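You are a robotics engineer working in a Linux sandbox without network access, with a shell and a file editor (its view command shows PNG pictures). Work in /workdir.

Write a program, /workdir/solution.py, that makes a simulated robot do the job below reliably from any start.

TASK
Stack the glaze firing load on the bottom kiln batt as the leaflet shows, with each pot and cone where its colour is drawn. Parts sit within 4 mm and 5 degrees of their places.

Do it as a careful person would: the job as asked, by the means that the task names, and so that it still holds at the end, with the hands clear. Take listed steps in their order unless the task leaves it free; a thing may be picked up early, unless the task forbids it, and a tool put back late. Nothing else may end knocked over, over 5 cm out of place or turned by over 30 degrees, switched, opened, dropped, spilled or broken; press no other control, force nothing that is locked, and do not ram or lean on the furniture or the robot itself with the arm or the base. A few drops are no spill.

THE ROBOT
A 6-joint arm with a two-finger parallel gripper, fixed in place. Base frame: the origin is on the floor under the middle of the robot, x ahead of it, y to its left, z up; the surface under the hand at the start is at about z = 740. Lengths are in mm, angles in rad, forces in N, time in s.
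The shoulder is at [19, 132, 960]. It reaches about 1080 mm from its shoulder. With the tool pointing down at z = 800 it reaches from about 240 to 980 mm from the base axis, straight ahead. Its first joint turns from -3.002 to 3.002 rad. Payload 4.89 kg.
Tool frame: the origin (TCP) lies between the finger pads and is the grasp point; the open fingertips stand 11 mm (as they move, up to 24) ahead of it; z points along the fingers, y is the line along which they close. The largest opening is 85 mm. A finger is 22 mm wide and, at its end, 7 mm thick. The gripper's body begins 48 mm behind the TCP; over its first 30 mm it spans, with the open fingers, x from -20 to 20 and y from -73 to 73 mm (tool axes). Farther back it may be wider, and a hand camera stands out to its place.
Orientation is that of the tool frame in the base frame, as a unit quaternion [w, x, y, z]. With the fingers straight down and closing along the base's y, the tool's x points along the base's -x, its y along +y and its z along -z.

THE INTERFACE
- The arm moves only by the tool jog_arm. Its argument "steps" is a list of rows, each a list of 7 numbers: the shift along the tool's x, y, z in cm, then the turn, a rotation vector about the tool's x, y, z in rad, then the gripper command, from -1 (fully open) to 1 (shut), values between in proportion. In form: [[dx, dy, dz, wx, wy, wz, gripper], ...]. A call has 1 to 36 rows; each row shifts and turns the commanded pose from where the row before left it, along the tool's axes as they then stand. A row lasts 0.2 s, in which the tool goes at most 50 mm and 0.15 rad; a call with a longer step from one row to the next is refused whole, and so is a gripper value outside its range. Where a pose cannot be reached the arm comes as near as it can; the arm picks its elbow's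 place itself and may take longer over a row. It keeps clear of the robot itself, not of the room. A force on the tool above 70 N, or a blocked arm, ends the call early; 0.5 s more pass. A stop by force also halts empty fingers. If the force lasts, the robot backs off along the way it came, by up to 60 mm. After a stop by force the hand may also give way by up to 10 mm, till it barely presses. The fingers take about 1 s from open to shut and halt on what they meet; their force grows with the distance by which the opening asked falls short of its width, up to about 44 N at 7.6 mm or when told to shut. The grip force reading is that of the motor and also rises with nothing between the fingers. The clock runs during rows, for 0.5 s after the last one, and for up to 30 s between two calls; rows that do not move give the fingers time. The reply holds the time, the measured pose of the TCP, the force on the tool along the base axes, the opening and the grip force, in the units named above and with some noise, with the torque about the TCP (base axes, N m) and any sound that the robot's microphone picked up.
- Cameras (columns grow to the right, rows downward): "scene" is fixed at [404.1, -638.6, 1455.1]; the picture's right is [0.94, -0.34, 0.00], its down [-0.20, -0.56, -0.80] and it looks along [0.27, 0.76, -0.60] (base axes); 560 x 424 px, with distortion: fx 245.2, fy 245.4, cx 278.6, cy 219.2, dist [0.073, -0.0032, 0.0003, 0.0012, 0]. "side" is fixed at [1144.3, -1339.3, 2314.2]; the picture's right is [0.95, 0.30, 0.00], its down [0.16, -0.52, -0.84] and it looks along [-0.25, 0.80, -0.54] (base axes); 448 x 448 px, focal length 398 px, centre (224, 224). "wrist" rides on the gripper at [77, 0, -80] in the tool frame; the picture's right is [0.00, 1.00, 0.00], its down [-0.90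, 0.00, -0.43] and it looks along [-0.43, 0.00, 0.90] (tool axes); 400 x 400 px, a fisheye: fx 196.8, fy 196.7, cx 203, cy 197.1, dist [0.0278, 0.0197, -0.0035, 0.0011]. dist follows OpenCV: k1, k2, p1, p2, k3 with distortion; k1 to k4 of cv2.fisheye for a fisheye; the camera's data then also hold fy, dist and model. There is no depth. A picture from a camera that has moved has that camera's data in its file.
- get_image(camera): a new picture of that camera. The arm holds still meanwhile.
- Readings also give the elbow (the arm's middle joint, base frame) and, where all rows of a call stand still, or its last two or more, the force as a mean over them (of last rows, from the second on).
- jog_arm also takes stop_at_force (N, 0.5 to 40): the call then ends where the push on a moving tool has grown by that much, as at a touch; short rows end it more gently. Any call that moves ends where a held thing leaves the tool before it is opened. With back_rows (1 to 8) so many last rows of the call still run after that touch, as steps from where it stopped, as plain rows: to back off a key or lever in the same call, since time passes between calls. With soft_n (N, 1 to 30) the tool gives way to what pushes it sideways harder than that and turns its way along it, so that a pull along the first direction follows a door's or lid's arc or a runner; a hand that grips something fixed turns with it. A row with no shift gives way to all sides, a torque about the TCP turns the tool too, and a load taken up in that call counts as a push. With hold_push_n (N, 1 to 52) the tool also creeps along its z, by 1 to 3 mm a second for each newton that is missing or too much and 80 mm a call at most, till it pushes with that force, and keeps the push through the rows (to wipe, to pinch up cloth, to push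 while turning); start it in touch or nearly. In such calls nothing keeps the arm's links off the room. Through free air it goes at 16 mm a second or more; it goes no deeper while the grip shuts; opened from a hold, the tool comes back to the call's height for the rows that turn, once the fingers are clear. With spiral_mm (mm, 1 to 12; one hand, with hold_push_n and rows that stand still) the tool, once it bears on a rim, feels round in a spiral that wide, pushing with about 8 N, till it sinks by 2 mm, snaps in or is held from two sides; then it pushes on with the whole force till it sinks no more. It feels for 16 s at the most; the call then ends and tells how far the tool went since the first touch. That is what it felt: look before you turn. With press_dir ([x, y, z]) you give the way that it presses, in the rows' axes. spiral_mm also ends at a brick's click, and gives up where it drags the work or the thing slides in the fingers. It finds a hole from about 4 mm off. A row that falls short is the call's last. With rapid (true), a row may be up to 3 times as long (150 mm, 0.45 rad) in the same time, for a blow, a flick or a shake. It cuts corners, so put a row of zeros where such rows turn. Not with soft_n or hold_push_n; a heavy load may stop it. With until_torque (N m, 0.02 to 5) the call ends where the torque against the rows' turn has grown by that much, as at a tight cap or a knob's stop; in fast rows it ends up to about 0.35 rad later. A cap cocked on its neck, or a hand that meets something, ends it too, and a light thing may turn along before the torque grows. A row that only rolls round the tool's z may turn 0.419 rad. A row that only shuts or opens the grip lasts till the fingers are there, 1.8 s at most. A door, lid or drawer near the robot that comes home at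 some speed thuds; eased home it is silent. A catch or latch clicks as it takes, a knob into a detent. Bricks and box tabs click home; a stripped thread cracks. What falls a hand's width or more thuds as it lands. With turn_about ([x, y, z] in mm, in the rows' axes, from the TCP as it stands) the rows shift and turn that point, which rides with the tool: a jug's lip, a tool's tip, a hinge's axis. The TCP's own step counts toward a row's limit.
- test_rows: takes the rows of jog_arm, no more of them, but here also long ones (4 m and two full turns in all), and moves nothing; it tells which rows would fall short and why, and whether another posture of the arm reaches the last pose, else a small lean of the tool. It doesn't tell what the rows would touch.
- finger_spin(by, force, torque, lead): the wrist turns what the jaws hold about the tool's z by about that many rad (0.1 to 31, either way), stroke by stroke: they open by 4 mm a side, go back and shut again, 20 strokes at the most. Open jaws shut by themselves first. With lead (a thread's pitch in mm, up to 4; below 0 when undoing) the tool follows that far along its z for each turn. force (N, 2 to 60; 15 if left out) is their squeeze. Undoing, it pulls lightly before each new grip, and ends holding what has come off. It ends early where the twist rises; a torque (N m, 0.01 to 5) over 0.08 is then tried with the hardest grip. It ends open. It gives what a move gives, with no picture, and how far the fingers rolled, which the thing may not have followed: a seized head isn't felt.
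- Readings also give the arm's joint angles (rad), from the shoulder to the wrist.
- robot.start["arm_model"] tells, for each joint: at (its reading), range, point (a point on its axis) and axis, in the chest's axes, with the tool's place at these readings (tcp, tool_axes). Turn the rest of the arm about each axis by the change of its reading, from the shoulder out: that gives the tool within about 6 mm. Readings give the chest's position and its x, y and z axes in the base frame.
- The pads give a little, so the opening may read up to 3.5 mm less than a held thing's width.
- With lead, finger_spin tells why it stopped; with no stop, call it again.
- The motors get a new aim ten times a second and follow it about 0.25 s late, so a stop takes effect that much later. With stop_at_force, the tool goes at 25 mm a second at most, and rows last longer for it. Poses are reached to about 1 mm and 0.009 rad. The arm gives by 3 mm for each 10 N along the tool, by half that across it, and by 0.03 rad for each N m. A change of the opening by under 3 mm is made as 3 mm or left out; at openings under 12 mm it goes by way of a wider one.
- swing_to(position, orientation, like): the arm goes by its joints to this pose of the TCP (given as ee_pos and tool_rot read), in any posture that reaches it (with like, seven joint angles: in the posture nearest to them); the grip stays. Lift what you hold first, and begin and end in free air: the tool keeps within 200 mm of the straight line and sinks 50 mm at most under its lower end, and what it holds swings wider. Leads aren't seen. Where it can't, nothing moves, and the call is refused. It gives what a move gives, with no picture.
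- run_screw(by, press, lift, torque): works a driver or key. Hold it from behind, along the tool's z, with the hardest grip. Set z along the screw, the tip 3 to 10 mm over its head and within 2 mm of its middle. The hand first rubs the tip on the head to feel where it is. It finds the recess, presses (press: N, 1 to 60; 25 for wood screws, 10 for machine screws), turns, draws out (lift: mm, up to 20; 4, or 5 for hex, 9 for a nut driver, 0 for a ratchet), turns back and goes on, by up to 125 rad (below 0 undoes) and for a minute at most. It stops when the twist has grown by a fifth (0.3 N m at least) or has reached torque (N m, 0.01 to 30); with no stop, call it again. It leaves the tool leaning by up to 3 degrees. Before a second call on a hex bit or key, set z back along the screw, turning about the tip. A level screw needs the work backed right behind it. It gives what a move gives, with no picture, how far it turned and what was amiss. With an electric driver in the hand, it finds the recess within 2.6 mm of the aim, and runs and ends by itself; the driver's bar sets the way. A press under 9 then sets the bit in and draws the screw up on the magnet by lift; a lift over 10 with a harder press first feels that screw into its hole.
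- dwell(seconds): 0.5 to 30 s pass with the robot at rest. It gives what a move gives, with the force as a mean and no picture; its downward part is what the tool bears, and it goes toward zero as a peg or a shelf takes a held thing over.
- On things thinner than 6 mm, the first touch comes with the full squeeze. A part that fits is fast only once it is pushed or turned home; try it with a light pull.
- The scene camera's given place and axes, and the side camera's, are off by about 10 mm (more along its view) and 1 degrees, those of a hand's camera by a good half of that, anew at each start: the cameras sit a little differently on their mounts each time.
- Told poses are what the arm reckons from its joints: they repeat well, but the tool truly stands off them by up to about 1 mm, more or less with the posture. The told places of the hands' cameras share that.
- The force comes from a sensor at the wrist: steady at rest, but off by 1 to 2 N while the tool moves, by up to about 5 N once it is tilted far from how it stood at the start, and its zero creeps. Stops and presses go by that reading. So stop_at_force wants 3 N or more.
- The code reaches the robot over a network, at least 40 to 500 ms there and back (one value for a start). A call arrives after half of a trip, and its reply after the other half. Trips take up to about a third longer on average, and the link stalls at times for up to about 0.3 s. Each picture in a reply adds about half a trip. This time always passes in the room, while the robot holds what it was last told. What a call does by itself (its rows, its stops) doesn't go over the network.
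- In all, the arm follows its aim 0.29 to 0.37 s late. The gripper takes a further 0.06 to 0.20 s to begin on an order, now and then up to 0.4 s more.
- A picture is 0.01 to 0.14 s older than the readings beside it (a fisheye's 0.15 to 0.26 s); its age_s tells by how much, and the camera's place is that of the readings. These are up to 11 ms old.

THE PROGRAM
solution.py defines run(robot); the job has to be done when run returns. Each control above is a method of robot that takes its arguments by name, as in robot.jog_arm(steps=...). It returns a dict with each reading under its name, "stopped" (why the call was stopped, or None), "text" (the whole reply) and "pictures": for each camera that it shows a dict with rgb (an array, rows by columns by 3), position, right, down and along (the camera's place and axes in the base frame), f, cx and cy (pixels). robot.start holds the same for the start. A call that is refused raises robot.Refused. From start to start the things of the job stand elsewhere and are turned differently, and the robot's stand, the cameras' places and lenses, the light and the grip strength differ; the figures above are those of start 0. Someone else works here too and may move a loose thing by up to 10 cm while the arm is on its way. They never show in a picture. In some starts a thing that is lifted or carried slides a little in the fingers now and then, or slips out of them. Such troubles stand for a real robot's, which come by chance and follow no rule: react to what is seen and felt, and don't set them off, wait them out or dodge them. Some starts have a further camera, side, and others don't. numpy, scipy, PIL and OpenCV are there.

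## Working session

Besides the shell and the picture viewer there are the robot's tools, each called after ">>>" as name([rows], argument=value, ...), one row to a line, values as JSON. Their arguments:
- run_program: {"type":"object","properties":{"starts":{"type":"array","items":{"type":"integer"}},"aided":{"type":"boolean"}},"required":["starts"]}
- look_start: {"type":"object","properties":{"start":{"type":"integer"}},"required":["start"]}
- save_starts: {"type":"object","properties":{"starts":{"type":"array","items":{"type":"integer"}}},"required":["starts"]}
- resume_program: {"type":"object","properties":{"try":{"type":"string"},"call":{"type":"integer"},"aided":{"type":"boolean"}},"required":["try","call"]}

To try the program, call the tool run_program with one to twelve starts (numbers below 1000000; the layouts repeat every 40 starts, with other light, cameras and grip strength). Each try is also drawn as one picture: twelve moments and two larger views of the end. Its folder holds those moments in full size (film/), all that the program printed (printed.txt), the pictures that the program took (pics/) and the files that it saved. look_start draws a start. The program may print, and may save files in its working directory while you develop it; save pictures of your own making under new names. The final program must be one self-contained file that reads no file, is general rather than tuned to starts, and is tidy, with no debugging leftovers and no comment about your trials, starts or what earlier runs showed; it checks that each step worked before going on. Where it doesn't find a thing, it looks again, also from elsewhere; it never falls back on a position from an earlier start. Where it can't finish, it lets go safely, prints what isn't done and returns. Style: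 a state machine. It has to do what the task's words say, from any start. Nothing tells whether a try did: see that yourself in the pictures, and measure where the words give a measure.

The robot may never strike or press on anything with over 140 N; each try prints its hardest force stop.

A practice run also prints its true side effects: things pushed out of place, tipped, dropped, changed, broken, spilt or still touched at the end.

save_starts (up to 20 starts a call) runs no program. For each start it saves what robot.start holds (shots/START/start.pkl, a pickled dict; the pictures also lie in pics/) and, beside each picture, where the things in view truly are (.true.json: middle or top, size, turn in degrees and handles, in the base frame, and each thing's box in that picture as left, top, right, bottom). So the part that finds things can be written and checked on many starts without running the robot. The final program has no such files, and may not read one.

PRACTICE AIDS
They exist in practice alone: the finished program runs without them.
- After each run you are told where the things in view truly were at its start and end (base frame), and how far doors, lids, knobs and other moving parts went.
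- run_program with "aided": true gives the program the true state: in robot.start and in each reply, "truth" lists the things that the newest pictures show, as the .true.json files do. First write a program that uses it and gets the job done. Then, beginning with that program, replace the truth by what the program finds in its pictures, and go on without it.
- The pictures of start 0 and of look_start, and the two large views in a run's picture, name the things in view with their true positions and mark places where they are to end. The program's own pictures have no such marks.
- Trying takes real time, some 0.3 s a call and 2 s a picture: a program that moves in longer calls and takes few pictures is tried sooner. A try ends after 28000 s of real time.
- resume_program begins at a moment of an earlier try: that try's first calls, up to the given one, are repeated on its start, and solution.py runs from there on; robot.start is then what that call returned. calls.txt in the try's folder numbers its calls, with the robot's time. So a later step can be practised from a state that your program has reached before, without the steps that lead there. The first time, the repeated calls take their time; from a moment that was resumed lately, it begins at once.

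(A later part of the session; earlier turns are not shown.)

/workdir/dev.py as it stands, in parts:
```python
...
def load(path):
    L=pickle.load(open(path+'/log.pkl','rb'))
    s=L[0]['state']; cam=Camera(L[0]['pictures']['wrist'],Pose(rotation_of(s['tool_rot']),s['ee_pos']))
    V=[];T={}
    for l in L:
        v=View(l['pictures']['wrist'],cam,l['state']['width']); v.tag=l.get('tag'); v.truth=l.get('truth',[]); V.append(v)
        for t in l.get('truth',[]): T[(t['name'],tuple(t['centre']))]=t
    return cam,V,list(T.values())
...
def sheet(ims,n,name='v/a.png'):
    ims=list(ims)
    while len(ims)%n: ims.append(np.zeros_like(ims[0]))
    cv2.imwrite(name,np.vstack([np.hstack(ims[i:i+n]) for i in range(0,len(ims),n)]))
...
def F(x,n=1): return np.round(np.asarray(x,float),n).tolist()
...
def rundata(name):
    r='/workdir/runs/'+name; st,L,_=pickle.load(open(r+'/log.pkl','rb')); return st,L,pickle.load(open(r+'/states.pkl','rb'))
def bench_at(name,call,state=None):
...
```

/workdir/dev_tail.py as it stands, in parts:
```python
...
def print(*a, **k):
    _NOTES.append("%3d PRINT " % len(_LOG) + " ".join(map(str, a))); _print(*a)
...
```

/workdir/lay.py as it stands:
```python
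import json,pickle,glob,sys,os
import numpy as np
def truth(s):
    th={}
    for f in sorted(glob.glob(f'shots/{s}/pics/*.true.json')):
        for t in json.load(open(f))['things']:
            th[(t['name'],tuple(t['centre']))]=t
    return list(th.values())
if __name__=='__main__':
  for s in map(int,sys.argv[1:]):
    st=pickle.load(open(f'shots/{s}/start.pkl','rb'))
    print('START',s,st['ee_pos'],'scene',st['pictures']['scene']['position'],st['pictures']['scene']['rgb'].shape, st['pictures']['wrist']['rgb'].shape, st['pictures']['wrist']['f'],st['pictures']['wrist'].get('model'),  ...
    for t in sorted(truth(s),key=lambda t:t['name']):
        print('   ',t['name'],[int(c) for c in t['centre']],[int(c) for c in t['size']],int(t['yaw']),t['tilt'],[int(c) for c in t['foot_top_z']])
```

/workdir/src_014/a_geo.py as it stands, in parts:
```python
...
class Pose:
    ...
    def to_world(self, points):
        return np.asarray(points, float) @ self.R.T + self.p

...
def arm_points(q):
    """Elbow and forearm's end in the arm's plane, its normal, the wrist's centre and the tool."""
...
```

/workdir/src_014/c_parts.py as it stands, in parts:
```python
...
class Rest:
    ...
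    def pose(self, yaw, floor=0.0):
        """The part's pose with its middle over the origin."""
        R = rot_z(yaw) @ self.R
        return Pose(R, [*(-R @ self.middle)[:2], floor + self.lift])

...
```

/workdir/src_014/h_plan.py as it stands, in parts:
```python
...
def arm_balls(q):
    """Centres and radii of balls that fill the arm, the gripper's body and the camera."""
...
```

```bash
cd /workdir && sed -n 290,540p src/k_job.py
```

```text
        self.amiss = part.centre
        self.travel(hover, 85 if Room(bench.obstacles()).tightness(hover, 85) < 2 else move.grip.opening)
        view = self.arm.look()
        seen = settle(part.copy(give=standing_give(part)), [view], bench.things(part))
        there = seen.support > 0.2 and seen.match > 0.2
        found = there and seen.support > 0.35 and np.linalg.norm(seen.centre - part.centre) < 5
        shares = [colour_inside(other, [view], bench.things(other)) for other in bench.loose()
                  if np.linalg.norm(other.centre - part.centre) < 170]
        moved = any(len(share) > 25 and np.mean(share) < 0.15 for share in shares)
        note("locate", seen.centre - part.centre, seen.support, seen.match, seen.seen, [np.mean(s) for s in shares if len(s) > 25])  #dev
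        snap(view, [seen], bench.things(part))  #dev
        if not there:
            bench.empty_spots += [part.centre] * self.just_searched
        if (moved or not found) and not (self.just_searched and there):
            return State.SEEK
        if right_way_round(seen, [view], bench.things(part)) is not seen.pose:
            part.pose, self.amiss = right_way_round(seen, [view], bench.things(part)), None
            raise Trouble("the prop lies the other way round")
        if found:
            pose = stood_at(part.kind, part.pose, seen.pose)
            move.tool, part.pose = pose @ part.pose.inv() @ move.tool, pose
        if move.short:
            self.sight_base(view)
        self.just_searched = False
        return State.DRAG if isinstance(move.grip, Hook) else State.PICK

    def drag(self):
        """Hook the shut fingertips into a hole of a holder that is too far for a grip, and draw it nearer."""
        move, arm = self.move, self.arm
        arm.set_opening(move.grip.opening)
        arm.line(move.tool.shifted((HOVER - 10) * UP), still=1)
        arm.feel([move.tool.shifted((HOVER - 20) * UP), move.tool.shifted(-2 * UP)], TOUCH, 10)
        note("hooked", move.tool.inv() @ arm.tool, arm.tool.p - move.tool.p, arm.force)  #dev
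        if arm.tool.p[2] > move.tool.p[2] + 6:
            raise Trouble("the fingertips didn't get down to the holder")
        draw = move.goal.to_world(move.grip.spot) - move.part.pose.to_world(move.grip.spot)
        arm.feel([arm.tool.shifted(draw)], PUSH)
        note("dragged", bool(arm.stopped), arm.tool.p - move.tool.p, arm.force)  #dev
        move.part.pose, self.amiss = move.goal, move.goal.p
        arm.line(arm.tool.shifted(HOVER * UP), still=0)
        return State.SEEK

    def pick(self):
        move, arm = self.move, self.arm
        part, grip, arm.opening = move.part, move.grip, move.grip.opening
        self.shunned.append(grip)
        arm.line(move.tool.shifted((HOVER - 10) * UP), still=1)
        arm.feel([move.tool.shifted((HOVER - 20) * UP), move.tool], 6.0)
        if arm.tool.p[2] > move.tool.p[2] + 3:
            raise Trouble(f"the hand didn't get down to the {part.kind.name}")
        arm.set_opening(grip.width - SQUEEZE)
        note("gripped", move.tool.inv() @ arm.tool, arm.force, arm.width, arm.grip_force)  #dev
        if part.kind is CONES and not grip.rough:
            self.square_up()
        if not self.grip_holds:
            self.bench.empty_spots.append(part.centre)
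        if not self.grip_holds or arm.width > (grip.opening - 4 if grip.rough else grip.width + 2.5):
            raise Trouble(f"the fingers shut to {arm.width:.0f} mm on the {part.kind.name}")
        move.hold = grip.hold.shifted(arm.tool.to_local(move.tool.p) * [1, 0, 1])
        if move.short:
            self.shunned.pop()
            return State.NUDGE
        if arm.feel([arm.tool.shifted(20 * UP)], 20.0) and self.grip_holds:
            arm.feel([move.tool], TOUCH)
            raise Trouble(f"the {part.kind.name} is caught")
        part.held, self.amiss = True, None
        self.shunned.pop()
        self.check_grip()
        arm.line(arm.tool.shifted((HOVER - 20) * UP), still=0)
        return State.CARRY

    def square_up(self):
        """A cone that is caught by two edges reads too wide; turn the fingers till a pad lies flat on it."""
        move, arm, way = self.move, self.arm, 1
        for _ in range(4):
            width, pose = arm.width, move.part.pose
            twist = np.pi / 6 - np.arccos(min(width / CONE_SIDE, 1))
            if twist < 0.045 or width > CONE_SIDE + 1:
                return
            move.part.pose = pose @ flat_pose(0, 0, 0, way * twist)
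            move.tool = move.part.pose @ pose.inv() @ move.tool
            arm.set_opening(move.grip.width + 7)
            arm.feel([move.tool], 6.0)
            arm.set_opening(move.grip.width - SQUEEZE)
            note("squared", way * twist * 57.3, arm.width)  #dev
            way = way if arm.width < width else -way

    def nudge(self):
        """Slide a part that stands close to its place into it, with what it bears."""
        for _ in range(3):
            tool = self.setting().shifted(0.5 * UP)
            if np.linalg.norm(self.offset()[:2]) < 0.45 and apart(self.arm.tool, tool)[1] < 0.012:
                break
            self.arm.feel([tool], TOUCH, 20)
        note("nudged", self.offset())  #dev
        return State.RELEASE

    def carry(self):
        move = self.move
        _, tool = best_setting(move.part.kind, move.goal, move.grip, Room(self.bench.obstacles(move.part), 2.0),
                               move.hold, self.arm.joints[5])
        if tool is None:
            raise Trouble(f"the {move.part.kind.name} can't be set down in this grip")
        self.check_grip()
        self.travel(tool.shifted((move.sinks + (60 if move.grip.skew else SIGHTING)) * UP))
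        self.check_grip()
        return State.PLACE

    def place(self):
        move, arm = self.move, self.arm
        if not (move.grip.skew or self.sight_load()) and move.slides < 3:
            move.slides += 1
            return State.CARRY
        if move.sinks > 7:
            self.insert()
            return State.RELEASE
        tool = self.setting()
        arm.feel([tool.shifted(rise * UP) for rise in (move.sinks + 18, move.sinks + 6, -6)], TOUCH, 10)
        note("touch", bool(arm.stopped), self.offset(), arm.force)  #dev
        self.check_grip()
        if self.offset()[2] > 2.5 and move.slides < 2:
            move.slides += 1
            arm.line(arm.tool.shifted(12 * UP))
            return State.PLACE
        if self.offset()[2] > 10 and not move.grip.skew:
            raise Trouble(f"the {move.part.kind.name} met something on its way down")
        return State.RELEASE

    def release(self):
        move, arm = self.move, self.arm
        pose = arm.tool @ move.hold
        arm.set_opening(move.grip.opening if move.grip.rough else move.grip.width + LET_GO)
        self.bench.shift(move.part, pose.shifted((move.goal.p[2] - pose.p[2]) * UP))
        move.part.held, self.amiss = False, move.part.centre
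        arm.line(arm.tool.shifted(HOVER * UP))
        return State.CHECK

    def insert(self):
        """Lower the part into or over its seat; where it meets the rim, look again and probe round the spot."""
        move, arm = self.move, self.arm
        for index, probe in enumerate(PROBES):
            if index < 2 or index % 6 == 2:
                arm.line(self.setting().shifted((move.sinks + (SIGHTING if index in (1, 8) else 6)) * UP))
                self.sight_load()
                if apart(arm.tool, self.setting())[1] > 0.012:
                    arm.line(self.setting().shifted((move.sinks + 6) * UP), still=1)
            for _ in range(3):
                shift = probe + (move.sinks + 3) * UP - self.offset()
                if np.linalg.norm(shift[:2]) < 0.45:
                    break
                arm.jog([arm.tool.shifted(max(shift[2], 0) * UP), arm.tool.shifted(shift)], 1)
            arm.feel([arm.tool.shifted(-(self.offset()[2] + 5) * UP)], TOUCH if move.part.kind is CONES else PUSH, 30)
            note("probe", index, bool(arm.stopped), self.offset(), arm.force)  #dev
            self.check_grip()
            height = self.offset()[2]
            if height < 0.42 * move.sinks:
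                return
            if height > move.sinks + 3.5 and index > 1:
                break
            arm.jog([arm.tool.shifted(max(2.0, move.sinks + 3 - height) * UP)])
        raise Trouble(f"the {move.part.kind.name} doesn't go home")

    def check(self):
        """See that the part that was let go stands where it should."""
        move, bench = self.move, self.bench
        part, view = move.part, self.arm.look()
        self.sight_base(view)
        seen = settle(part.copy(stood_at(part.kind, part.pose, move.goal), STANDING), [view], bench.things(part))
        note("check", move.goal.inv() @ seen.pose, seen.support, seen.seen)  #dev
        snap(view, [seen], bench.things(part))  #dev
        if seen.support < 0.35:
            return State.SEEK
        part.pose, part.give, self.amiss = seen.pose, STANDING if seen.pose.tilt < 0.1 else LOOSE, None
        if move.place:
            move.place.tries += 1
            if sits_at(part, move.goal, move.place.tolerance):
                bench.fill(move.place, part)
                return State.CHOOSE
        self.troubles += 1 if move.place else 0.5
        return State.CHOOSE

    def inspect(self):
        """Look the load over, before the shelf hides its lower level and at the end."""
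        self.inspections.append(self.step)
        self.amiss = self.bench.only(BATTS).centre + (20 if self.step == SHELF_STEP else 95) * UP
        if not self.bench.review(self.look_round(self.amiss, 220, 3)):
            return State.SEEK
        self.amiss = None
        return State.CHOOSE

    # ---- when things go wrong, and the end

    def recover(self):
        """Get the hand free and clear, then look at what is amiss."""
        arm, move, held = self.arm, self.move, self.held
        if not (self.bench and self.bench.places):
            return State.FINISH if self.troubles > 3 else State.READ if self.bench else State.OVERVIEW
        if held and self.grip_holds:
            arm.line(arm.tool.shifted(20 * UP), still=0)
            if move.place:
                self.shunned.append(move.grip)
                held.pose, self.step = arm.tool @ move.hold, None
                room = Room(self.bench.obstacles(held))
                for goal in self.bench.resting_poses(held):
                    if best_setting(held.kind, goal, move.grip, room, move.hold)[1] is not None:
                        move.place, move.goal = None, goal
                        return State.CARRY
            return State.PUT_BACK
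        if held:
            self.amiss = arm.tool.p
            self.bench.forget(held)
        self.move = None
        if move:
            arm.set_opening(max(arm.opening, move.grip.opening))
            arm.line(arm.tool.shifted(np.clip(move.tool.p[2] + HOVER - arm.tool.p[2], 25, HOVER) * UP), still=0)
        return State.CHOOSE if self.amiss is None else State.SEEK

    def put_back(self):
        """Set the held part down where it came from."""
        arm, move = self.arm, self.move
        self.travel(move.tool.shifted(40 * UP))
        arm.feel([move.tool.shifted(-3 * UP)], TOUCH, 15)
        move.part.pose = arm.tool @ move.hold
        arm.set_opening(move.grip.opening)
        move.part.held, self.amiss = False, move.part.centre
        arm.line(arm.tool.shifted(HOVER * UP), still=0)
        return State.SEEK

    def finish(self):
        """Say what isn't done, let go of what may still be held, and take the hand clear."""
        arm, places = self.arm, self.bench.places if self.bench else []
        for place in places:
            if not place.part:
                print("Not done:", place)
        if not places:
            print("Not done: nothing was stacked.")
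        if self.held:
            arm.feel([Pose(arm.tool.R, [*arm.tool.p[:2], TABLE_Z])], TOUCH)
            arm.set_opening(self.move.grip.opening)
        arm.line(raised(arm.tool, OVERVIEW_HEIGHT - 80) or arm.tool, 1.0)
        if places and all(place.part for place in places):
            print("The load is stacked.")
        return State.END


def run(robot):
    Job(robot).run()
```

View /workdir/v/a.png

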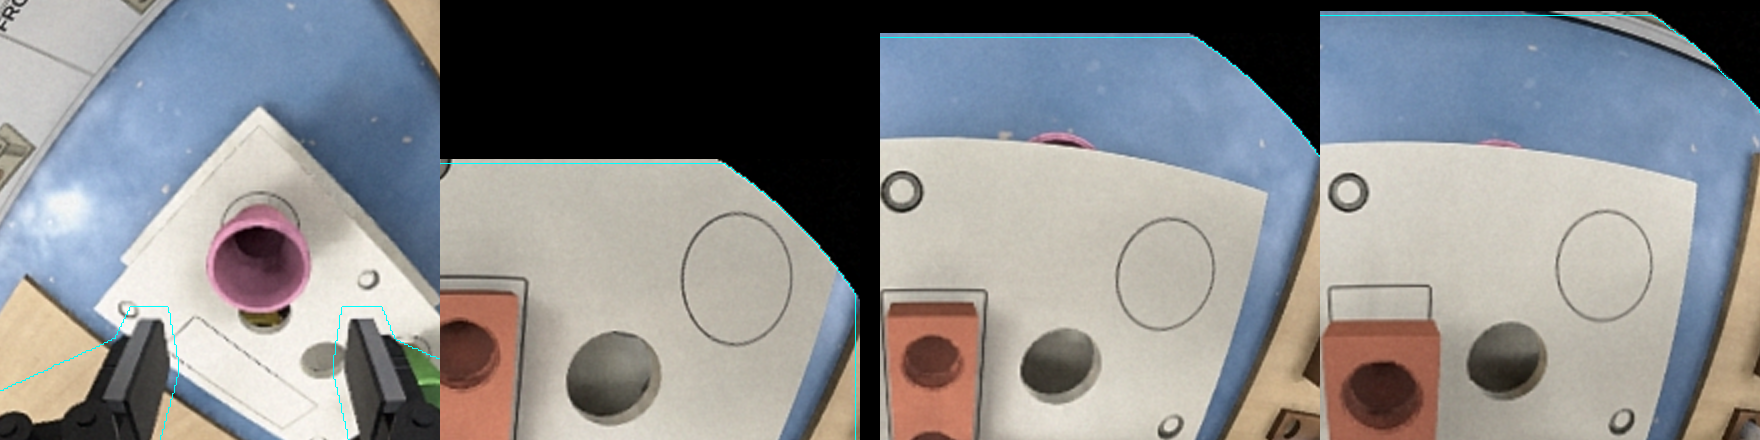

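```bash
cd /workdir && cat t.py && sed -n 75,160p src/a_geo.py && cat dev.py && ls runs/017_start128 runs/017_start128/film | head -60
```

```text
from dev import *
name='017_start128'; st,L,S=rundata(name); B=bench_at(name,287)
pot=[p for p in B.parts if p.colour=='pink'][0]; print(pot.pose.p)
skin=pot.pose.to_world(pot.shape.skin); tree=cKDTree(skin)
tool=Pose(rotation_of(L[284][2]['tool_rot']),L[284][2]['ee_pos'])
for i in range(287,297):
    n,k,o=L[i-1]
    if n!='jog_arm': continue
    worst=(1e9,)
    for r in k['steps']:
        tool=tool.nudged(np.r_[np.array(r[:3])*10,r[3:6]]); q=joints_for(tool,0.2)
        c,rad=arm_balls(q); d=tree.query(c)[0]-rad; j=d.argmin(); worst=min(worst,(round(d[j],1),j,F(c[j]),F(q,2)))
    tool=Pose(rotation_of(o['tool_rot']),o['ee_pos'])
    print(i,worst,o['elbow'],o['text'].split('\n')[-1][:100], o.get('sound'))
print([ (i+1,l[2]['text'][-150:]) for i,l in enumerate(L) if l[0]=='jog_arm' and ('thud' in l[2]['text'] or 'sound' in l[2]['text'] or 'hear' in l[2]['text'])])
B2=bench_at(name,406); V=views_at(B2,295,410)
V=sorted(V,key=lambda v:np.linalg.norm(v.place.p-[760,130,800]))
ims=[overlay(v,[],2,(760,130,800),110) for v in V[:3]]
v0=views_at(B,286,286)[0]; sheet([overlay(v0,[],2,(760,130,800),110)]+ims,4); print([v.call for v in V[:3]])
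    def turned(self, vector, pivot):
        """Turned by a rotation vector about a point."""
        return Pose(rot(vector), pivot) @ self.shifted(-pivot)

    def nudged(self, twist):
        """Shifted by twist[:3] and turned by twist[3:], both in its own axes."""
        return Pose(self.R @ rot(twist[3:]), self.p + self.R @ twist[:3])

    @property
    def yaw(self):
        return float(np.arctan2(self.R[1, 0], self.R[0, 0]))

    @property
    def tilt(self):
        return angle_between(self.R[:, 2], UP)


def between(a, b, share):
    return Pose(a.R @ rot(share * rotvec(a.R.T @ b.R)), a.p + share * (b.p - a.p))


def apart(a, b):
    """The distance and the angle between two poses."""
    return float(np.linalg.norm(a.p - b.p)), float(np.arccos(np.clip((np.trace(a.R.T @ b.R) - 1) / 2, -1, 1)))


def flat_pose(x, y, z, yaw=0.0):
    return Pose(rot_z(yaw), (x, y, z))


def tool_rotation(yaw, lean=0.0, lean_yaw=None):
    """Fingers down with the camera looking towards yaw; they lean towards lean_yaw."""
    towards = heading(yaw if lean_yaw is None else lean_yaw)
    return rot(np.cross(towards, UP) * lean) @ rot_z(yaw) @ np.diag([-1.0, 1.0, -1.0])


# ---------------------------------------------------------------- the arm

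ARM_FOOT, STAND_RADIUS, STAND_TOP = np.array([60.0, 0.0, 960.0]), 255.0, 815.0
UPPER_ARM, FOREARM, WRIST_LINK, WRIST_TO_TCP = 425.0, 392.0, 100.0, 242.1
UPPER_ARM_SIDE, FOREARM_SIDE, WRIST_SIDE = 138.0, 7.0, 134.0
JOINT_LOW = np.array([-2.9, -1.6, 0.22, -1.1, 0.3, -2.98])
JOINT_HIGH = np.array([2.9, 1.9, 2.7, 4.7, 2.84, 2.98])


def joints_for(tool, leeway=0.0):
    """The six joint angles for a tool pose (elbow up), or None if out of reach."""
    z = tool.R[:, 2]
    wrist = tool.p - WRIST_TO_TCP * z - ARM_FOOT
    span = np.hypot(wrist[0], wrist[1])
    if span < WRIST_SIDE + 60:
        return None
    base = np.arctan2(wrist[1], wrist[0]) - np.arcsin(WRIST_SIDE / span)
    out, side = heading(base), heading(base + np.pi / 2)
    link = unit(np.cross(z, side))
    end = wrist - WRIST_LINK * link
    r, h = end @ out, end[2]
    cos_bend = (r * r + h * h - UPPER_ARM ** 2 - FOREARM ** 2) / (2 * UPPER_ARM * FOREARM)
    if abs(cos_bend) > 1:
        return None
    bend = np.arccos(cos_bend)
    lift = np.arctan2(r, h) - np.arctan2(FOREARM * np.sin(bend), UPPER_ARM + FOREARM * cos_bend)
    pitch = lift + bend + np.arctan2(link[2], link @ out)
    across = np.cross(link, z)
    roll = np.arctan2(np.cross(across, tool.R[:, 1]) @ z, across @ tool.R[:, 1])
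    q = np.array([base, lift, bend, wrap(pitch - 1.8) + 1.8, angle_between(side, z), roll])
    return q if np.all(q > JOINT_LOW - leeway) and np.all(q < JOINT_HIGH + leeway) else None


def arm_points(q):
    """Elbow and forearm's end in the arm's plane, its normal, the wrist's centre and the tool."""
    out, side = heading(q[0]), heading(q[0] + np.pi / 2)
    elbow = ARM_FOOT + UPPER_ARM * (np.sin(q[1]) * out + np.cos(q[1]) * UP)
    end = elbow + FOREARM * (np.sin(q[1] + q[2]) * out + np.cos(q[1] + q[2]) * UP)
    rise = q[3] - q[1] - q[2]
    link = np.cos(rise) * out + np.sin(rise) * UP
    wrist = end + WRIST_SIDE * side + WRIST_LINK * link
    z = np.cos(q[4]) * side + np.sin(q[4]) * np.cross(side, link)
    across = np.cross(link, z)
    y = np.cos(q[5]) * across + np.sin(q[5]) * np.cross(z, across)
    tool = Pose(np.column_stack([np.cross(y, z), y, z]), wrist + WRIST_TO_TCP * z)
    return elbow, end, side, wrist, tool
import sys,pickle,glob,os,time; sys.path.insert(0,'/workdir/src')
import importlib
for f in sorted(glob.glob('/workdir/src/[a-j]_*.py')):
    globals().update(vars(importlib.import_module(os.path.basename(f)[:-3])))
np.set_printoptions(suppress=True,linewidth=200)
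def load(path):
    L=pickle.load(open(path+'/log.pkl','rb'))
    s=L[0]['state']; cam=Camera(L[0]['pictures']['wrist'],Pose(rotation_of(s['tool_rot']),s['ee_pos']))
    V=[];T={}
    for l in L:
        v=View(l['pictures']['wrist'],cam,l['state']['width']); v.tag=l.get('tag'); v.truth=l.get('truth',[]); V.append(v)
        for t in l.get('truth',[]): T[(t['name'],tuple(t['centre']))]=t
    return cam,V,list(T.values())
def named(T,n): return [t for t in T if n in t['name']]
def tpose(t): return flat_pose(*t['centre'][:2],t['foot_top_z'][0],np.radians(t['yaw']))
def overlay(v,bodies,zoom=3,centre=None,half=None,others=()):
    im=cv2.resize(v.rgb.astype(np.uint8)[:,:,::-1],None,fx=zoom,fy=zoom,interpolation=cv2.INTER_CUBIC).copy()
    m=cv2.resize(v.clear.astype(np.float32),None,fx=zoom,fy=zoom); cs,_=cv2.findContours((m>.5).astype(np.uint8),cv2.RETR_LIST,cv2.CHAIN_APPROX_NONE); cv2.drawContours(im,cs,-1,(255,255,0),1)
    for b in bodies:
        _,px,_,k=visible_contour(b,v,[o for o in [*bodies,*others] if o is not b])
        for p,kk in zip((px+.5)*zoom-.5,k): cv2.circle(im,tuple((p*16).round().astype(int)),12,[(0,0,255),(255,0,255),(0,200,0)][kk],-1,cv2.LINE_AA,4)
    if centre is not None:
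        c=((v.pixels(np.asarray(centre,float))+.5)*zoom).astype(int); h=int(half*zoom)
        im=cv2.copyMakeBorder(im,2000,2000,2000,2000,cv2.BORDER_CONSTANT)[c[1]-h+2000:c[1]+h+2000,c[0]-h+2000:c[0]+h+2000]
    return im
def sheet(ims,n,name='v/a.png'):
    ims=list(ims)
    while len(ims)%n: ims.append(np.zeros_like(ims[0]))
    cv2.imwrite(name,np.vstack([np.hstack(ims[i:i+n]) for i in range(0,len(ims),n)]))
RUNS=sorted(glob.glob('/workdir/runs/007_*'))+sorted(glob.glob('/workdir/runs/006_*'))
def calibrated(r):
    cam,V,T=load(r)
    b=Body(BATT,tpose(named(T,'batt')[0]),LEVEL); s=Body(SHELF,tpose(named(T,'shelf')[0]),LEVEL*[1,1,100,1,1,1])
    fit([b,s],V,(10,8,6,4,3,2,1.5,1.5),camera=cam); cam.calibrated=True
    for v in V: v.forget()
    return cam,V,T,b,s

def setup(r):
    cam,V,T=load(r); O=[v for v in V if v.tag=='over']
    P=find_plates(O,cam); cam.calibrated=True
    for v in V: v.forget()
    fit(P,V,(3,2,1.5,1.5),camera=cam)
    L=find_leaflet(O,P)
    return cam,V,T,P,L
def F(x,n=1): return np.round(np.asarray(x,float),n).tolist()
KINDS={k.name:k for k in(BATTS,SHELVES,SETTERS,POTS,PROPS,HOLDERS,CONES)}
def dataset(name):
    r=glob.glob('/workdir/runs/'+name)[0]; st,L,*rest=pickle.load(open(r+'/log.pkl','rb'))
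    D=pickle.load(open(r+'/set.pkl','rb')) if os.path.exists(r+'/set.pkl') else rest[1]
    cam=Camera(st['pictures']['wrist'],Pose(rotation_of(st['tool_rot']),st['ee_pos'])); cam.told_mount=Pose(*D['mount']); cam.correct(D['error']); cam.calibrated=True
    leaflet=Body(LEAFLET,Pose(*D['leaflet']),LEVEL,'white'); V=[]
    for k in D['looks']:
        o=L[k['call']-1][2]; v=View(o['pictures']['wrist'],cam,k['width']); v.call,v.state,v.truth=k['call'],k['state'],o.get('truth',[]); v.parts=[]; v.part=None; v.leaflet=leaflet
        for n,c,p,held,placed,mine in k['parts']:
            q=Part(KINDS[n],c,Pose(*p)); q.held,q.placed=held,placed; v.parts.append(q)
            if mine: v.part=q
        v.goal=k['goal'] and Pose(*k['goal']); V.append(v)
    return cam,V
def of(v,kind): return next(p for p in v.parts if p.kind is kind)
def rest(v,p): return [q for q in v.parts if q is not p]+[v.leaflet]
import builtins
def _f(x):
    if isinstance(x, Pose): return "<%.1f %.1f %.1f y%.0f t%.0f>" % (*x.p, np.degrees(x.yaw), np.degrees(x.tilt))
    if isinstance(x, (float, np.floating)): return "%.2f" % x
    if isinstance(x, np.ndarray): return "[" + " ".join(_f(v) for v in x) + "]"
    if isinstance(x, (tuple, list)): return "(" + " ".join(_f(v) for v in x) + ")"
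    return str(x)
builtins.note=lambda *a: os.environ.get('LOUD') and print(*map(_f,a),flush=True)
def truth_of(start):
    import json; T={}
    for f in glob.glob(f'/workdir/shots/{start%40}/pics/*.true.json'):
        J=json.load(open(f))
        for t in (J if isinstance(J,list) else J['things']): T[(t['name'],tuple(t['centre']))]=t
    return list(T.values())
def from_pics(name,first=0,last=10**9,widths=85):
    import json
    V=[];cam=None
    for f in sorted(glob.glob(f'/workdir/runs/{name}/pics/*_wrist.json')):
        J=json.load(open(f)); J['rgb']=cv2.imread(f[:-4]+'png')[:,:,::-1]; n=int(os.path.basename(f)[:3])
        if cam is None: cam=Camera(J,Pose(rotation_of([0,0,1,0]),np.array(J['position'])-rotation_of([0,0,1,0])@[77,0,-80]))
        elif first<=n<=last: V.append(View(J,cam,widths))
    return cam,V
from functools import lru_cache
@lru_cache(None)
def rundata(name):
    r='/workdir/runs/'+name; st,L,_=pickle.load(open(r+'/log.pkl','rb')); return st,L,pickle.load(open(r+'/states.pkl','rb'))
def bench_at(name,call,state=None):
    st,L,S=rundata(name); c,n,D=[s for s in S if s[0]<=call and state in(None,s[1])][-1]
    B=Bench([],Body(LEAFLET,Pose(*D['leaflet']),LEVEL,'white')); B.places=places_for(['blue','yellow','teal','pink','green'],['red','white','grey']); B.mine=None
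    B.boards=[Body(BOARD,Pose(*p),LEVEL,'board') for p in D['boards']]; B.fixtures=[Body(RACK if r else BATTENS,Pose(*p)) for r,p in D['fixtures']]
    for k,col,p,held,i,mine,standing in D['parts']:
        q=Part(KINDS[k],col,Pose(*p),STANDING if standing else LOOSE); q.held=held; B.parts.append(q)
        if i is not None: B.places[i].part=q
        if mine: B.mine=q
    for pl in B.places:
        if pl.part: pl.seat=B.only(pl.base).pose.inv()@pl.part.pose
    cam=Camera(st['pictures']['wrist'],Pose(rotation_of(st['tool_rot']),st['ee_pos'])); cam.told_mount=Pose(*D['mount']); cam.correct(D['error']); cam.calibrated=True; cam.cast=D['cast']
    B.cam,B.name,B.D=cam,name,D
    return B
def views_at(B,a,b):
    L=rundata(B.name)[1]; V=[]
    for i in range(a,b+1):
        if L[i-1][0]=='get_image':
            w=next(L[j][2]['width'] for j in range(i-2,-1,-1) if L[j][0]!='get_image'); v=View(L[i-1][2]['pictures']['wrist'],B.cam,w); v.call=i; v.truth=L[i-1][2].get('truth',[]); V.append(v)
    return V
def true_at(name,call,what):
    return [(t['name'],t['centre'],t['yaw'],t['tilt']) for t in rundata(name)[1][call-1][2].get('truth',[]) if what in t['name']]
runs/017_start128:
calls.txt
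film
film.png
log.pkl
notes.txt
pics
printed.txt
solution.py
states.pkl

runs/017_start128/film:
00_0s.png
01_29s.png
02_79s.png
03_138s.png
04_198s.png
05_249s.png
06_353s.png
07_444s.png
08_613s.png
09_765s.png
10_1019s.png
11_1107s.png
```

```bash
cd /workdir && cat t_model.py; cat t_far.py; ls runs/017_start128/pics | head; python - <<'E'
import cv2,glob
for f in sorted(glob.glob('runs/017_start128/film/*.png')): print(f,cv2.imread(f).shape)
E
sed -n 280,300p runs/017_start128/calls.txt | cut -c1-200
```

```text
from dev import *
from scipy.optimize import least_squares
ST=np.array([3,3,.02,1e-4,1e-4,.2])
def collect(kind,states,names=('009_start0','009_start1','009_start2')):
    out=[]
    for name in names:
        cam,V=dataset(name)
        for v in V:
            if v.part and v.part.kind is kind and v.state in states and v.part.pose.tilt<.05:
                p=v.part
                if kind is CONES and abs(p.pose.p[2]-752)<.5: p.pose=p.pose.shifted(-3*UP)
                out.append((v,p,rest(v,p)))
    return out
def rate(shape,data):
    s=[];e=[]
    for v,p,others in data:
        q=p.copy(give=ST); q.shape=shape; fit([q],[v],(2,1.5,1.5),others=others)
        _,px,n,k=visible_contour(q,v,in_the_way(others,q,v.place.p)); f,c=edge_offsets(v,px,n,k,1.5)
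        s.append(q.support); e.append((c*np.minimum(f*f,.5)).sum()/c.sum())
    return np.mean(s),np.sqrt(np.mean(e))
def descend(make,x,steps,data):
    x=np.array(x,float); best=rate(make(*x),data); print(x,best)
    for scale in (1,1,.5,.5):
        for i,d in enumerate(steps):
            for sign in (1,-1):
                moved=False
                while True:
                    y=x.copy(); y[i]+=sign*d*scale; r=rate(make(*y),data)
                    if r[0]>best[0]: x,best,moved=y,r,True
                    else: break
                if moved: break
        print(x,best,flush=True)
if __name__=='__main__':
  if sys.argv[1]=='cone':
    data=collect(CONES,('locate','check')); print(len(data))
    descend(lambda r0,h1,r2,H:Shape([turned((r0,0),(r0,h1),(r2,H),count=3,phase=-np.pi/2)],spacing=2.0),[9,26,3.8,60],[.3,2,.3,1],data)
  if sys.argv[1]=='pot':
    data=collect(POTS,('locate',))+collect(POTS,('place',)); print(len(data))
    descend(lambda a,b,c,d,e,f,g,h:Shape([turned((a,0),(b,c)),turned((d,c-1.5),(e,f))],[(ring(g,h),CREASE,1)]),[15.6,21.3,35,22.8,23,43.3,19.8,44],[.4,.4,1,.3,.3,.5,.3,.5],data)
from dev import *
from lay import truth
import re
def leaflet_of(s):
    for f in sorted(glob.glob('runs/*_start*/notes.txt'),reverse=True):
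        if int(f.split('start')[1].split('/')[0])%40==s:
            m=[l for l in open(f) if ' plates ' in l]
            if m:
                x=re.findall(r'<([-\d.]+) ([-\d.]+) [-\d.]+ y([-\d.]+)',m[-1])
                if len(x)>2: return tuple(map(float,x[2])),True
    T=truth(s); sh=named(T,'shelf')[0]['centre']; b=named(T,'batt')[0]['centre']
    return (sh[0]-152,sh[1]-270,88),False
def step7(s):
    T=truth(s); lp,known=leaflet_of(s)
    L=Body(LEAFLET,Pose(rot_z(np.radians(lp[2]))@rot([LEAFLET_SLOPE,0,0]),[lp[0],lp[1],743.5]))
    batt=Part(BATTS,'white',tpose(named(T,'batt')[0]),STANDING); shp=tpose(named(T,'shelf')[0])
    B=Bench([batt],L); B.places=places_for(['blue','yellow','teal','pink','green'],['red','white','grey'])
    for pl in B.places:
        if pl.step<7:
            p=Part(pl.kind,pl.colour,B.goal(pl),STANDING); B.parts.append(p); B.fill(pl,p)
    h=named(T,'holder')[0]; H=Part(HOLDERS,'terracotta',flat_pose(*h['centre'][:2],BOARD_Z,np.radians(h['yaw'])),STANDING); B.parts.append(H)
    c=[t for t in named(T,'firing cone')]; P=[flat_pose(*t['centre'][:2],BOARD_Z,np.radians(t['yaw']))@flat_pose(0,2.25,0) for t in c]
    if len(P)==2: P.append(between(P[0],P[1],.5))
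    for p,col in zip(P,['red','white','grey']): B.parts.append(Part(CONES,col,p,STANDING))
    B.add_rack(); B.fixtures.append(Body(BATTENS,shp))
    B.boards=[Body(BOARD,Pose(shp.R,[*shp.p[:2],TABLE_Z])@flat_pose(0,-85,0)),Body(BOARD,flat_pose(*B.area.to_world((-290,-220,0))[:2],TABLE_Z,shp.yaw))]
    return B,H,known
def aside(B,H):
    others=B.obstacles(H); goals=[(0.0,p) for p in B.resting_poses(H)[:4]]
    c,g,t,_=plan_move(H,goals,grips_for(HOLDERS)+rough_grips_for(HOLDERS),others)
    return c,g and (g.sort[0].place,round(np.degrees(g.sort[1])),round(g.opening))
if __name__=='__main__':
  for s in map(int,sys.argv[1:]):
    t0=time.time(); B,H,known=step7(s); o=[s,known]
    for k in range(3):
        c=plan_move(H,[(0.0,B.goal(B.places[-4]))],grips_for(HOLDERS),B.obstacles(H))[0]; o+=['direct',round(c,1)]
        if c<np.inf: break
        c,g=aside(B,H); o+=['aside',round(c,1),g]
        d,hook,tool,goal=plan_drag(H,B.obstacles(H)); o+=['drag',round(d,1),tool and (round(180-np.degrees(tool.tilt)),F(hook.spot),round(np.linalg.norm(goal.to_world(hook.spot)-H.pose.to_world(hook.spot))))]
        if (c<np.inf and g[2]==42) or tool is None: break
        H.pose=goal
    print(*o,round(time.time()-t0),'s',flush=True)
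000_scene.json
000_scene.png
000_side.json
000_side.png
000_wrist.json
000_wrist.png
004_wrist.json
004_wrist.png
006_wrist.json
006_wrist.png
runs/017_start128/film/00_0s.png (400, 640, 3)
runs/017_start128/film/01_29s.png (400, 640, 3)
runs/017_start128/film/02_79s.png (400, 640, 3)
runs/017_start128/film/03_138s.png (400, 640, 3)
runs/017_start128/film/04_198s.png (400, 640, 3)
runs/017_start128/film/05_249s.png (400, 640, 3)
runs/017_start128/film/06_353s.png (400, 640, 3)
runs/017_start128/film/07_444s.png (400, 640, 3)
runs/017_start128/film/08_613s.png (400, 640, 3)
runs/017_start128/film/09_765s.png (400, 640, 3)
runs/017_start128/film/10_1019s.png (400, 640, 3)
runs/017_start128/film/11_1107s.png (400, 640, 3)
280 671.1 s jog_arm
281 674.8 s jog_arm
282 674.9 s get_image
283 679.5 s jog_arm
284 681.1 s jog_arm
285 683.5 s jog_arm
286 683.5 s get_image
287 707.1 s jog_arm
288 707.1 s get_image
289 709.6 s jog_arm
290 711.2 s jog_arm
291 716.0 s jog_arm
292 718.7 s jog_arm
293 720.4 s jog_arm
294 722.7 s jog_arm
295 722.8 s get_image
296 728.0 s jog_arm
297 728.0 s get_image
298 732.8 s jog_arm
299 732.8 s get_image
300 741.4 s jog_arm
```

```bash
cd /workdir && export OMP_NUM_THREADS=1 OPENBLAS_NUM_THREADS=1 && cat > t.py <<'E'
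from dev import *
ims=[]
for s in (0,3,5):
    st=pickle.load(open(f'shots/{s}/start.pkl','rb')); q=np.delete(st['joint angles'],2)
    c,rad=arm_balls(q)
    for cam in ('scene','side'):
        if cam not in st['pictures']: continue
        P=st['pictures'][cam]; R=np.array([P['right'],P['down'],P['along']]); x=(c-P['position'])@R.T
        K=np.array([[P['f'],0,P['cx']],[0,P.get('fy',P['f']),P['cy']],[0,0,1.]]); d=np.array(P.get('dist',[0]*5),float)
        px=cv2.projectPoints(x,np.zeros(3),np.zeros(3),K,d)[0][:,0]; r=P['f']*rad/x[:,2]
        z=6 if cam=='scene' else 7
        im=cv2.resize(np.ascontiguousarray(P['rgb'][:,:,::-1]).astype(np.uint8),None,fx=z,fy=z,interpolation=cv2.INTER_CUBIC)
        m=np.zeros(im.shape[:2],np.uint8)
        for p,rr in zip((px+.5)*z,r*z): cv2.circle(m,tuple(p.astype(int)),int(rr),1,-1)
        cs,_=cv2.findContours(m,cv2.RETR_LIST,cv2.CHAIN_APPROX_NONE); cv2.drawContours(im,cs,-1,(0,0,255),1)
        cc=((px[55]+.5)*z).astype(int); im=cv2.copyMakeBorder(im,400,400,400,400,0)[cc[1]+100:cc[1]+700,cc[0]+100:cc[0]+700]
        ims.append(im)
sheet(ims,3)
E
python t.py
```

```text
(no output)
```

View /workdir/v/a.png

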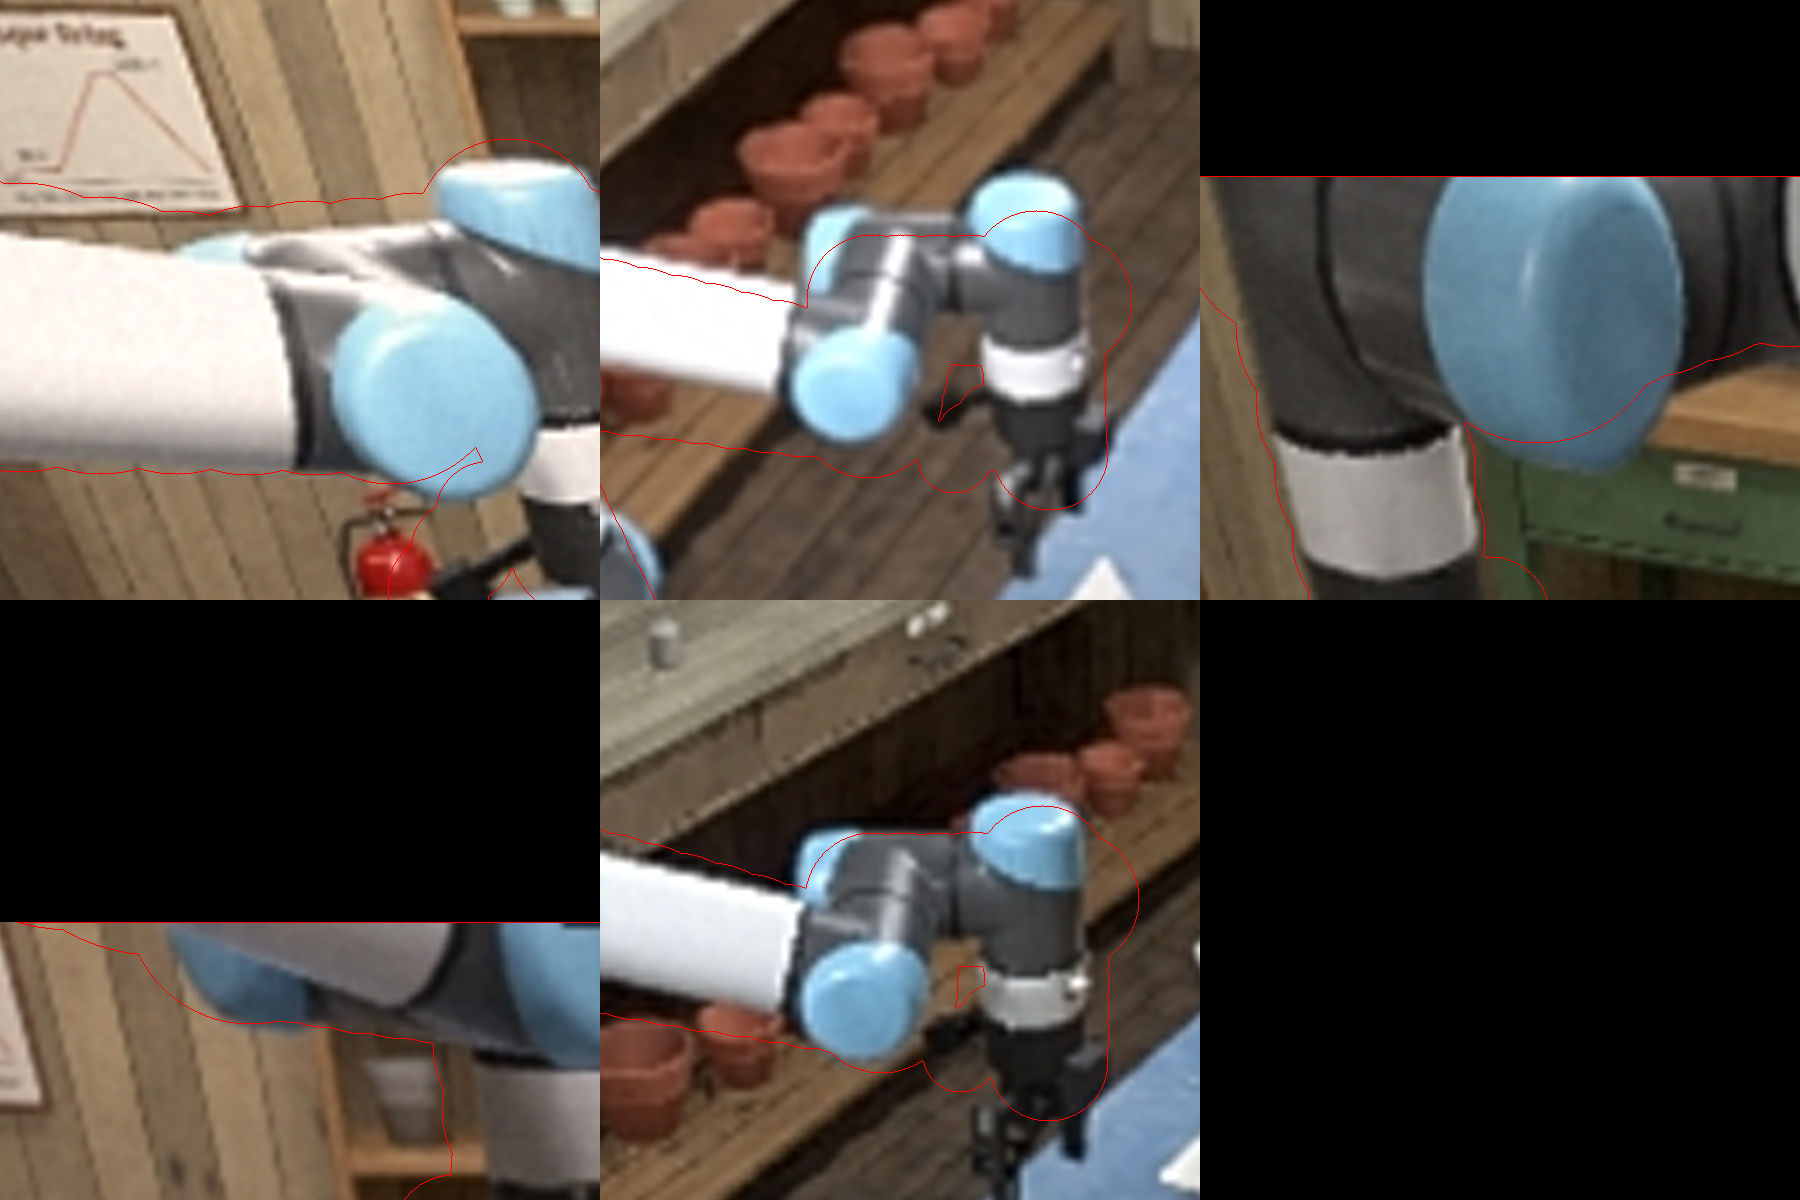

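```bash
cd /workdir && export OMP_NUM_THREADS=1 OPENBLAS_NUM_THREADS=1 && cat > t2.py <<'E'
from dev import *
name='017_start128'; st,L,S=rundata(name); B=bench_at(name,287)
pot=[p for p in B.parts if p.colour=='pink'][0]; print(pot.pose.p)
skin=pot.pose.to_world(pot.shape.skin)
for i in range(287,295):
    n,k,o=L[i-1]
    if n!='jog_arm': continue
    q=np.delete(o['joint angles'],2); elbow,end,side,wrist,tool=arm_points(q)
    s=(skin-end)@side; r=np.linalg.norm(skin-end-s[:,None]*side,axis=1)
    print(i,F(q,2),'end',F(end),'force',o['ft_force'],o['stopped'])
    print('   ',[(lo,round(r[(s>=lo)&(s<lo+15)].min(initial=999))) for lo in range(-90,60,15)])
print(st['arm_model'])
E
python t2.py
```

```text
[774.38680563 149.46076067 825.49229515]
287 [0.23, 1.14, 0.81, 2.55, 1.3, 2.76] end [790.0, 170.9, 994.3] force [-0.5, -0.7, 2.4] None
    [(-90, 999), (-75, 999), (-60, 999), (-45, 125), (-30, 125), (-15, 125), (0, 125), (15, 999), (30, 999), (45, 999)]
289 [0.23, 1.14, 0.81, 2.55, 1.3, 2.76] end [790.0, 170.9, 994.3] force [-0.7, -0.7, 2.4] None
    [(-90, 999), (-75, 999), (-60, 999), (-45, 125), (-30, 125), (-15, 125), (0, 125), (15, 999), (30, 999), (45, 999)]
290 [0.23, 1.15, 0.82, 2.57, 1.3, 2.78] end [789.6, 170.1, 983.9] force [-0.2, -0.5, 2.5] None
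    [(-90, 999), (-75, 999), (-60, 999), (-45, 114), (-30, 114), (-15, 114), (0, 115), (15, 999), (30, 999), (45, 999)]
291 [0.23, 1.23, 0.81, 2.65, 1.31, 2.77] end [789.8, 170.9, 922.3] force [-0.2, -0.4, 2.1] None
    [(-90, 999), (-75, 999), (-60, 999), (-45, 53), (-30, 53), (-15, 53), (0, 54), (15, 999), (30, 999), (45, 999)]
292 [0.22, 1.13, 1.04, 2.76, 1.3, 2.76] end [751.8, 154.7, 923.3] force [1.0, 0.1, 3.3] None
    [(-90, 999), (-75, 999), (-60, 999), (-45, 56), (-30, 54), (-15, 54), (0, 54), (15, 999), (30, 999), (45, 999)]
293 [0.22, 1.03, 1.04, 2.66, 1.3, 2.76] end [752.0, 154.7, 992.2] force [-0.4, -0.1, 1.3] None
    [(-90, 999), (-75, 999), (-60, 999), (-45, 124), (-30, 122), (-15, 122), (0, 123), (15, 999), (30, 999), (45, 999)]
294 [0.29, 0.97, 0.97, 2.48, 1.49, 2.67] end [747.1, 202.0, 1058.8] force [-0.1, 0.1, 1.5] None
    [(-90, 189), (-75, 189), (-60, 189), (-45, 189), (-30, 999), (-15, 999), (0, 999), (15, 999), (30, 999), (45, 999)]
{'at': [0.69988, 0.09966, 0.0, 1.75929, 1.86035, 1.57097, 0.69848], 'range': [[-2.96706, 2.96706], [-1.65806, 1.95477], [0.0, 0.0], [0.03491, 2.86234], [-1.15192, 4.76475], [-2.96706, 2.96706], [-3.05433, 3.05433]], 'point': [[60.0, 0.0, 0.0], [-28.9, 105.6, 0.0], [-28.9, 105.6, 0.0], [87.8, 32.6, 422.9], [375.3, 274.7, 311.5], [293.5, 371.8, 311.5], [370.1, 436.3, 211.7]], 'axis': [[0.0, 0.0, 1.0], [-0.6442, 0.7649, 0.0], [0.0, 0.0, 0.0], [-0.6442, 0.7649, 0.0], [0.6442, -0.7649, 0.0], [-0.7649, -0.6442, -0.0016], [0.0013, 0.0009, -1.0]], 'slides': [False, False, False, False, False, False, False], 'tcp': [370.3, 436.5, 69.6], 'tool_axes': [[-1.0, -0.0015, -0.0013], [-0.0015, 1.0, 0.0009], [0.0013, 0.0009, -1.0]]}
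```

```bash
cd /workdir && export OMP_NUM_THREADS=1 OPENBLAS_NUM_THREADS=1 && cat > t2.py <<'E'
from dev import *
name='017_start128'; st,L,S=rundata(name)
last=None
for i in range(270,412):
    n,k,o=L[i-1]
    t=[t for t in o.get('truth',[]) if 'pink' in t['name']] if n=='get_image' else None
    if t and t!=last: print(i,t); last=t
    if n=='jog_arm' and 285<i<297: print(i,repr(o['text'][-200:]))
E
python t2.py; cat t_gap.py; grep -n "pink" runs/017_start128/printed.txt | head
```

```text
271 [{'name': 'pink thumb pot', 'centre': [874.0, -180.0, 771.0], 'size': [46.0, 45.0, 44.0], 'yaw': 84.0, 'tilt': 0, 'foot_top_z': [749.0, 793.0]}]
282 [{'name': 'pink thumb pot', 'centre': [775.0, 149.0, 879.0], 'size': [46.0, 45.0, 44.0], 'yaw': 101.0, 'tilt': 0, 'foot_top_z': [857.0, 901.0]}]
286 [{'name': 'pink thumb pot', 'centre': [774.0, 149.0, 848.0], 'size': [46.0, 45.0, 44.0], 'yaw': 101.0, 'tilt': 0, 'foot_top_z': [826.0, 870.0]}]
287 "1.302, 2.765]\nelbow: [433.9, 95.0, 1139.1]\njoints allow a turn about the tool's z of: [0.175, -5.76]\nchest position: [-0.1, -0.1, 960.0]\nchest axes: [[1.0, 0.0, 0.0], [0.0, 1.0, 0.0], [0.0, 0.0, 1.0]]"
289 "1.302, 2.765]\nelbow: [433.9, 95.0, 1139.1]\njoints allow a turn about the tool's z of: [0.175, -5.76]\nchest position: [-0.1, -0.1, 960.0]\nchest axes: [[1.0, 0.0, 0.0], [0.0, 1.0, 0.0], [0.0, 0.0, 1.0]]"
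290 "1.299, 2.775]\nelbow: [435.8, 95.1, 1134.9]\njoints allow a turn about the tool's z of: [0.175, -5.76]\nchest position: [-0.1, -0.1, 960.0]\nchest axes: [[1.0, 0.0, 0.0], [0.0, 1.0, 0.0], [0.0, 0.0, 1.0]]"
291 "joints allow a turn about the tool's z of: [0.175, -5.76]\nthe forearm leant on something, up to 15 N\nchest position: [-0.1, -0.1, 960.0]\nchest axes: [[1.0, 0.0, 0.0], [0.0, 1.0, 0.0], [0.0, 0.0, 1.0]]"
292 "\njoints allow a turn about the tool's z of: [0.175, -5.76]\nthe forearm leant on something, up to 7 N\nchest position: [-0.1, -0.1, 960.0]\nchest axes: [[1.0, 0.0, 0.0], [0.0, 1.0, 0.0], [0.0, 0.0, 1.0]]"
293 ", 1.3, 2.763]\nelbow: [414.0, 86.0, 1179.1]\njoints allow a turn about the tool's z of: [0.175, -5.76]\nchest position: [-0.1, -0.1, 960.0]\nchest axes: [[1.0, 0.0, 0.0], [0.0, 1.0, 0.0], [0.0, 0.0, 1.0]]"
294 "494, 2.667]\nelbow: [394.0, 106.0, 1200.0]\njoints allow a turn about the tool's z of: [0.349, -5.585]\nchest position: [-0.1, -0.1, 960.0]\nchest axes: [[1.0, 0.0, 0.0], [0.0, 1.0, 0.0], [0.0, 0.0, 1.0]]"
295 [{'name': 'pink thumb pot', 'centre': [751.0, 112.0, 774.0], 'size': [46.0, 45.0, 44.0], 'yaw': 112.0, 'tilt': 0, 'foot_top_z': [752.0, 796.0]}]
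296 ".492, 0.559]\nelbow: [375.0, 97.0, 1229.1]\njoints allow a turn about the tool's z of: [2.443, -3.491]\nchest position: [-0.1, -0.1, 960.0]\nchest axes: [[1.0, 0.0, 0.0], [0.0, 1.0, 0.0], [0.0, 0.0, 1.0]]"
from t_far import *
for r in sys.argv[1:]:
    r=r.rstrip('/'); 
    if not os.path.exists(r+'/log.pkl'): continue
    m=[l for l in open(r+'/notes.txt') if ' plates ' in l]; x=re.findall(r'<([-\d.]+) ([-\d.]+) [-\d.]+ y([-\d.]+)',m[-1]); lp=tuple(map(float,x[2]))
    L=Body(LEAFLET,Pose(rot_z(np.radians(lp[2]))@rot([LEAFLET_SLOPE,0,0]),[lp[0],lp[1],743.5])); room=Room([L])
    st,Lg,_=pickle.load(open(r+'/log.pkl','rb')); out=[]
    for i,(n,k,o) in enumerate(Lg):
        if n=='jog_arm':
            q=np.delete(o['joint angles'],2); c,rad=arm_balls(q); d=room.tree.query(c)[0]; j=np.argmin(d-rad); out.append((round(d[j]-rad[j],1),i+1,int(j),round(d[j],1),q[1],(o['stopped'] or '')[:50]))
    print(r,*sorted(out)[:4],sep='\n   ')Traceback (most recent call last):
  File "/workdir/t2.py", line 5, in <module>
    n,k,o=L[i-1]
          ~^^^^^
IndexError: list index out of range
```

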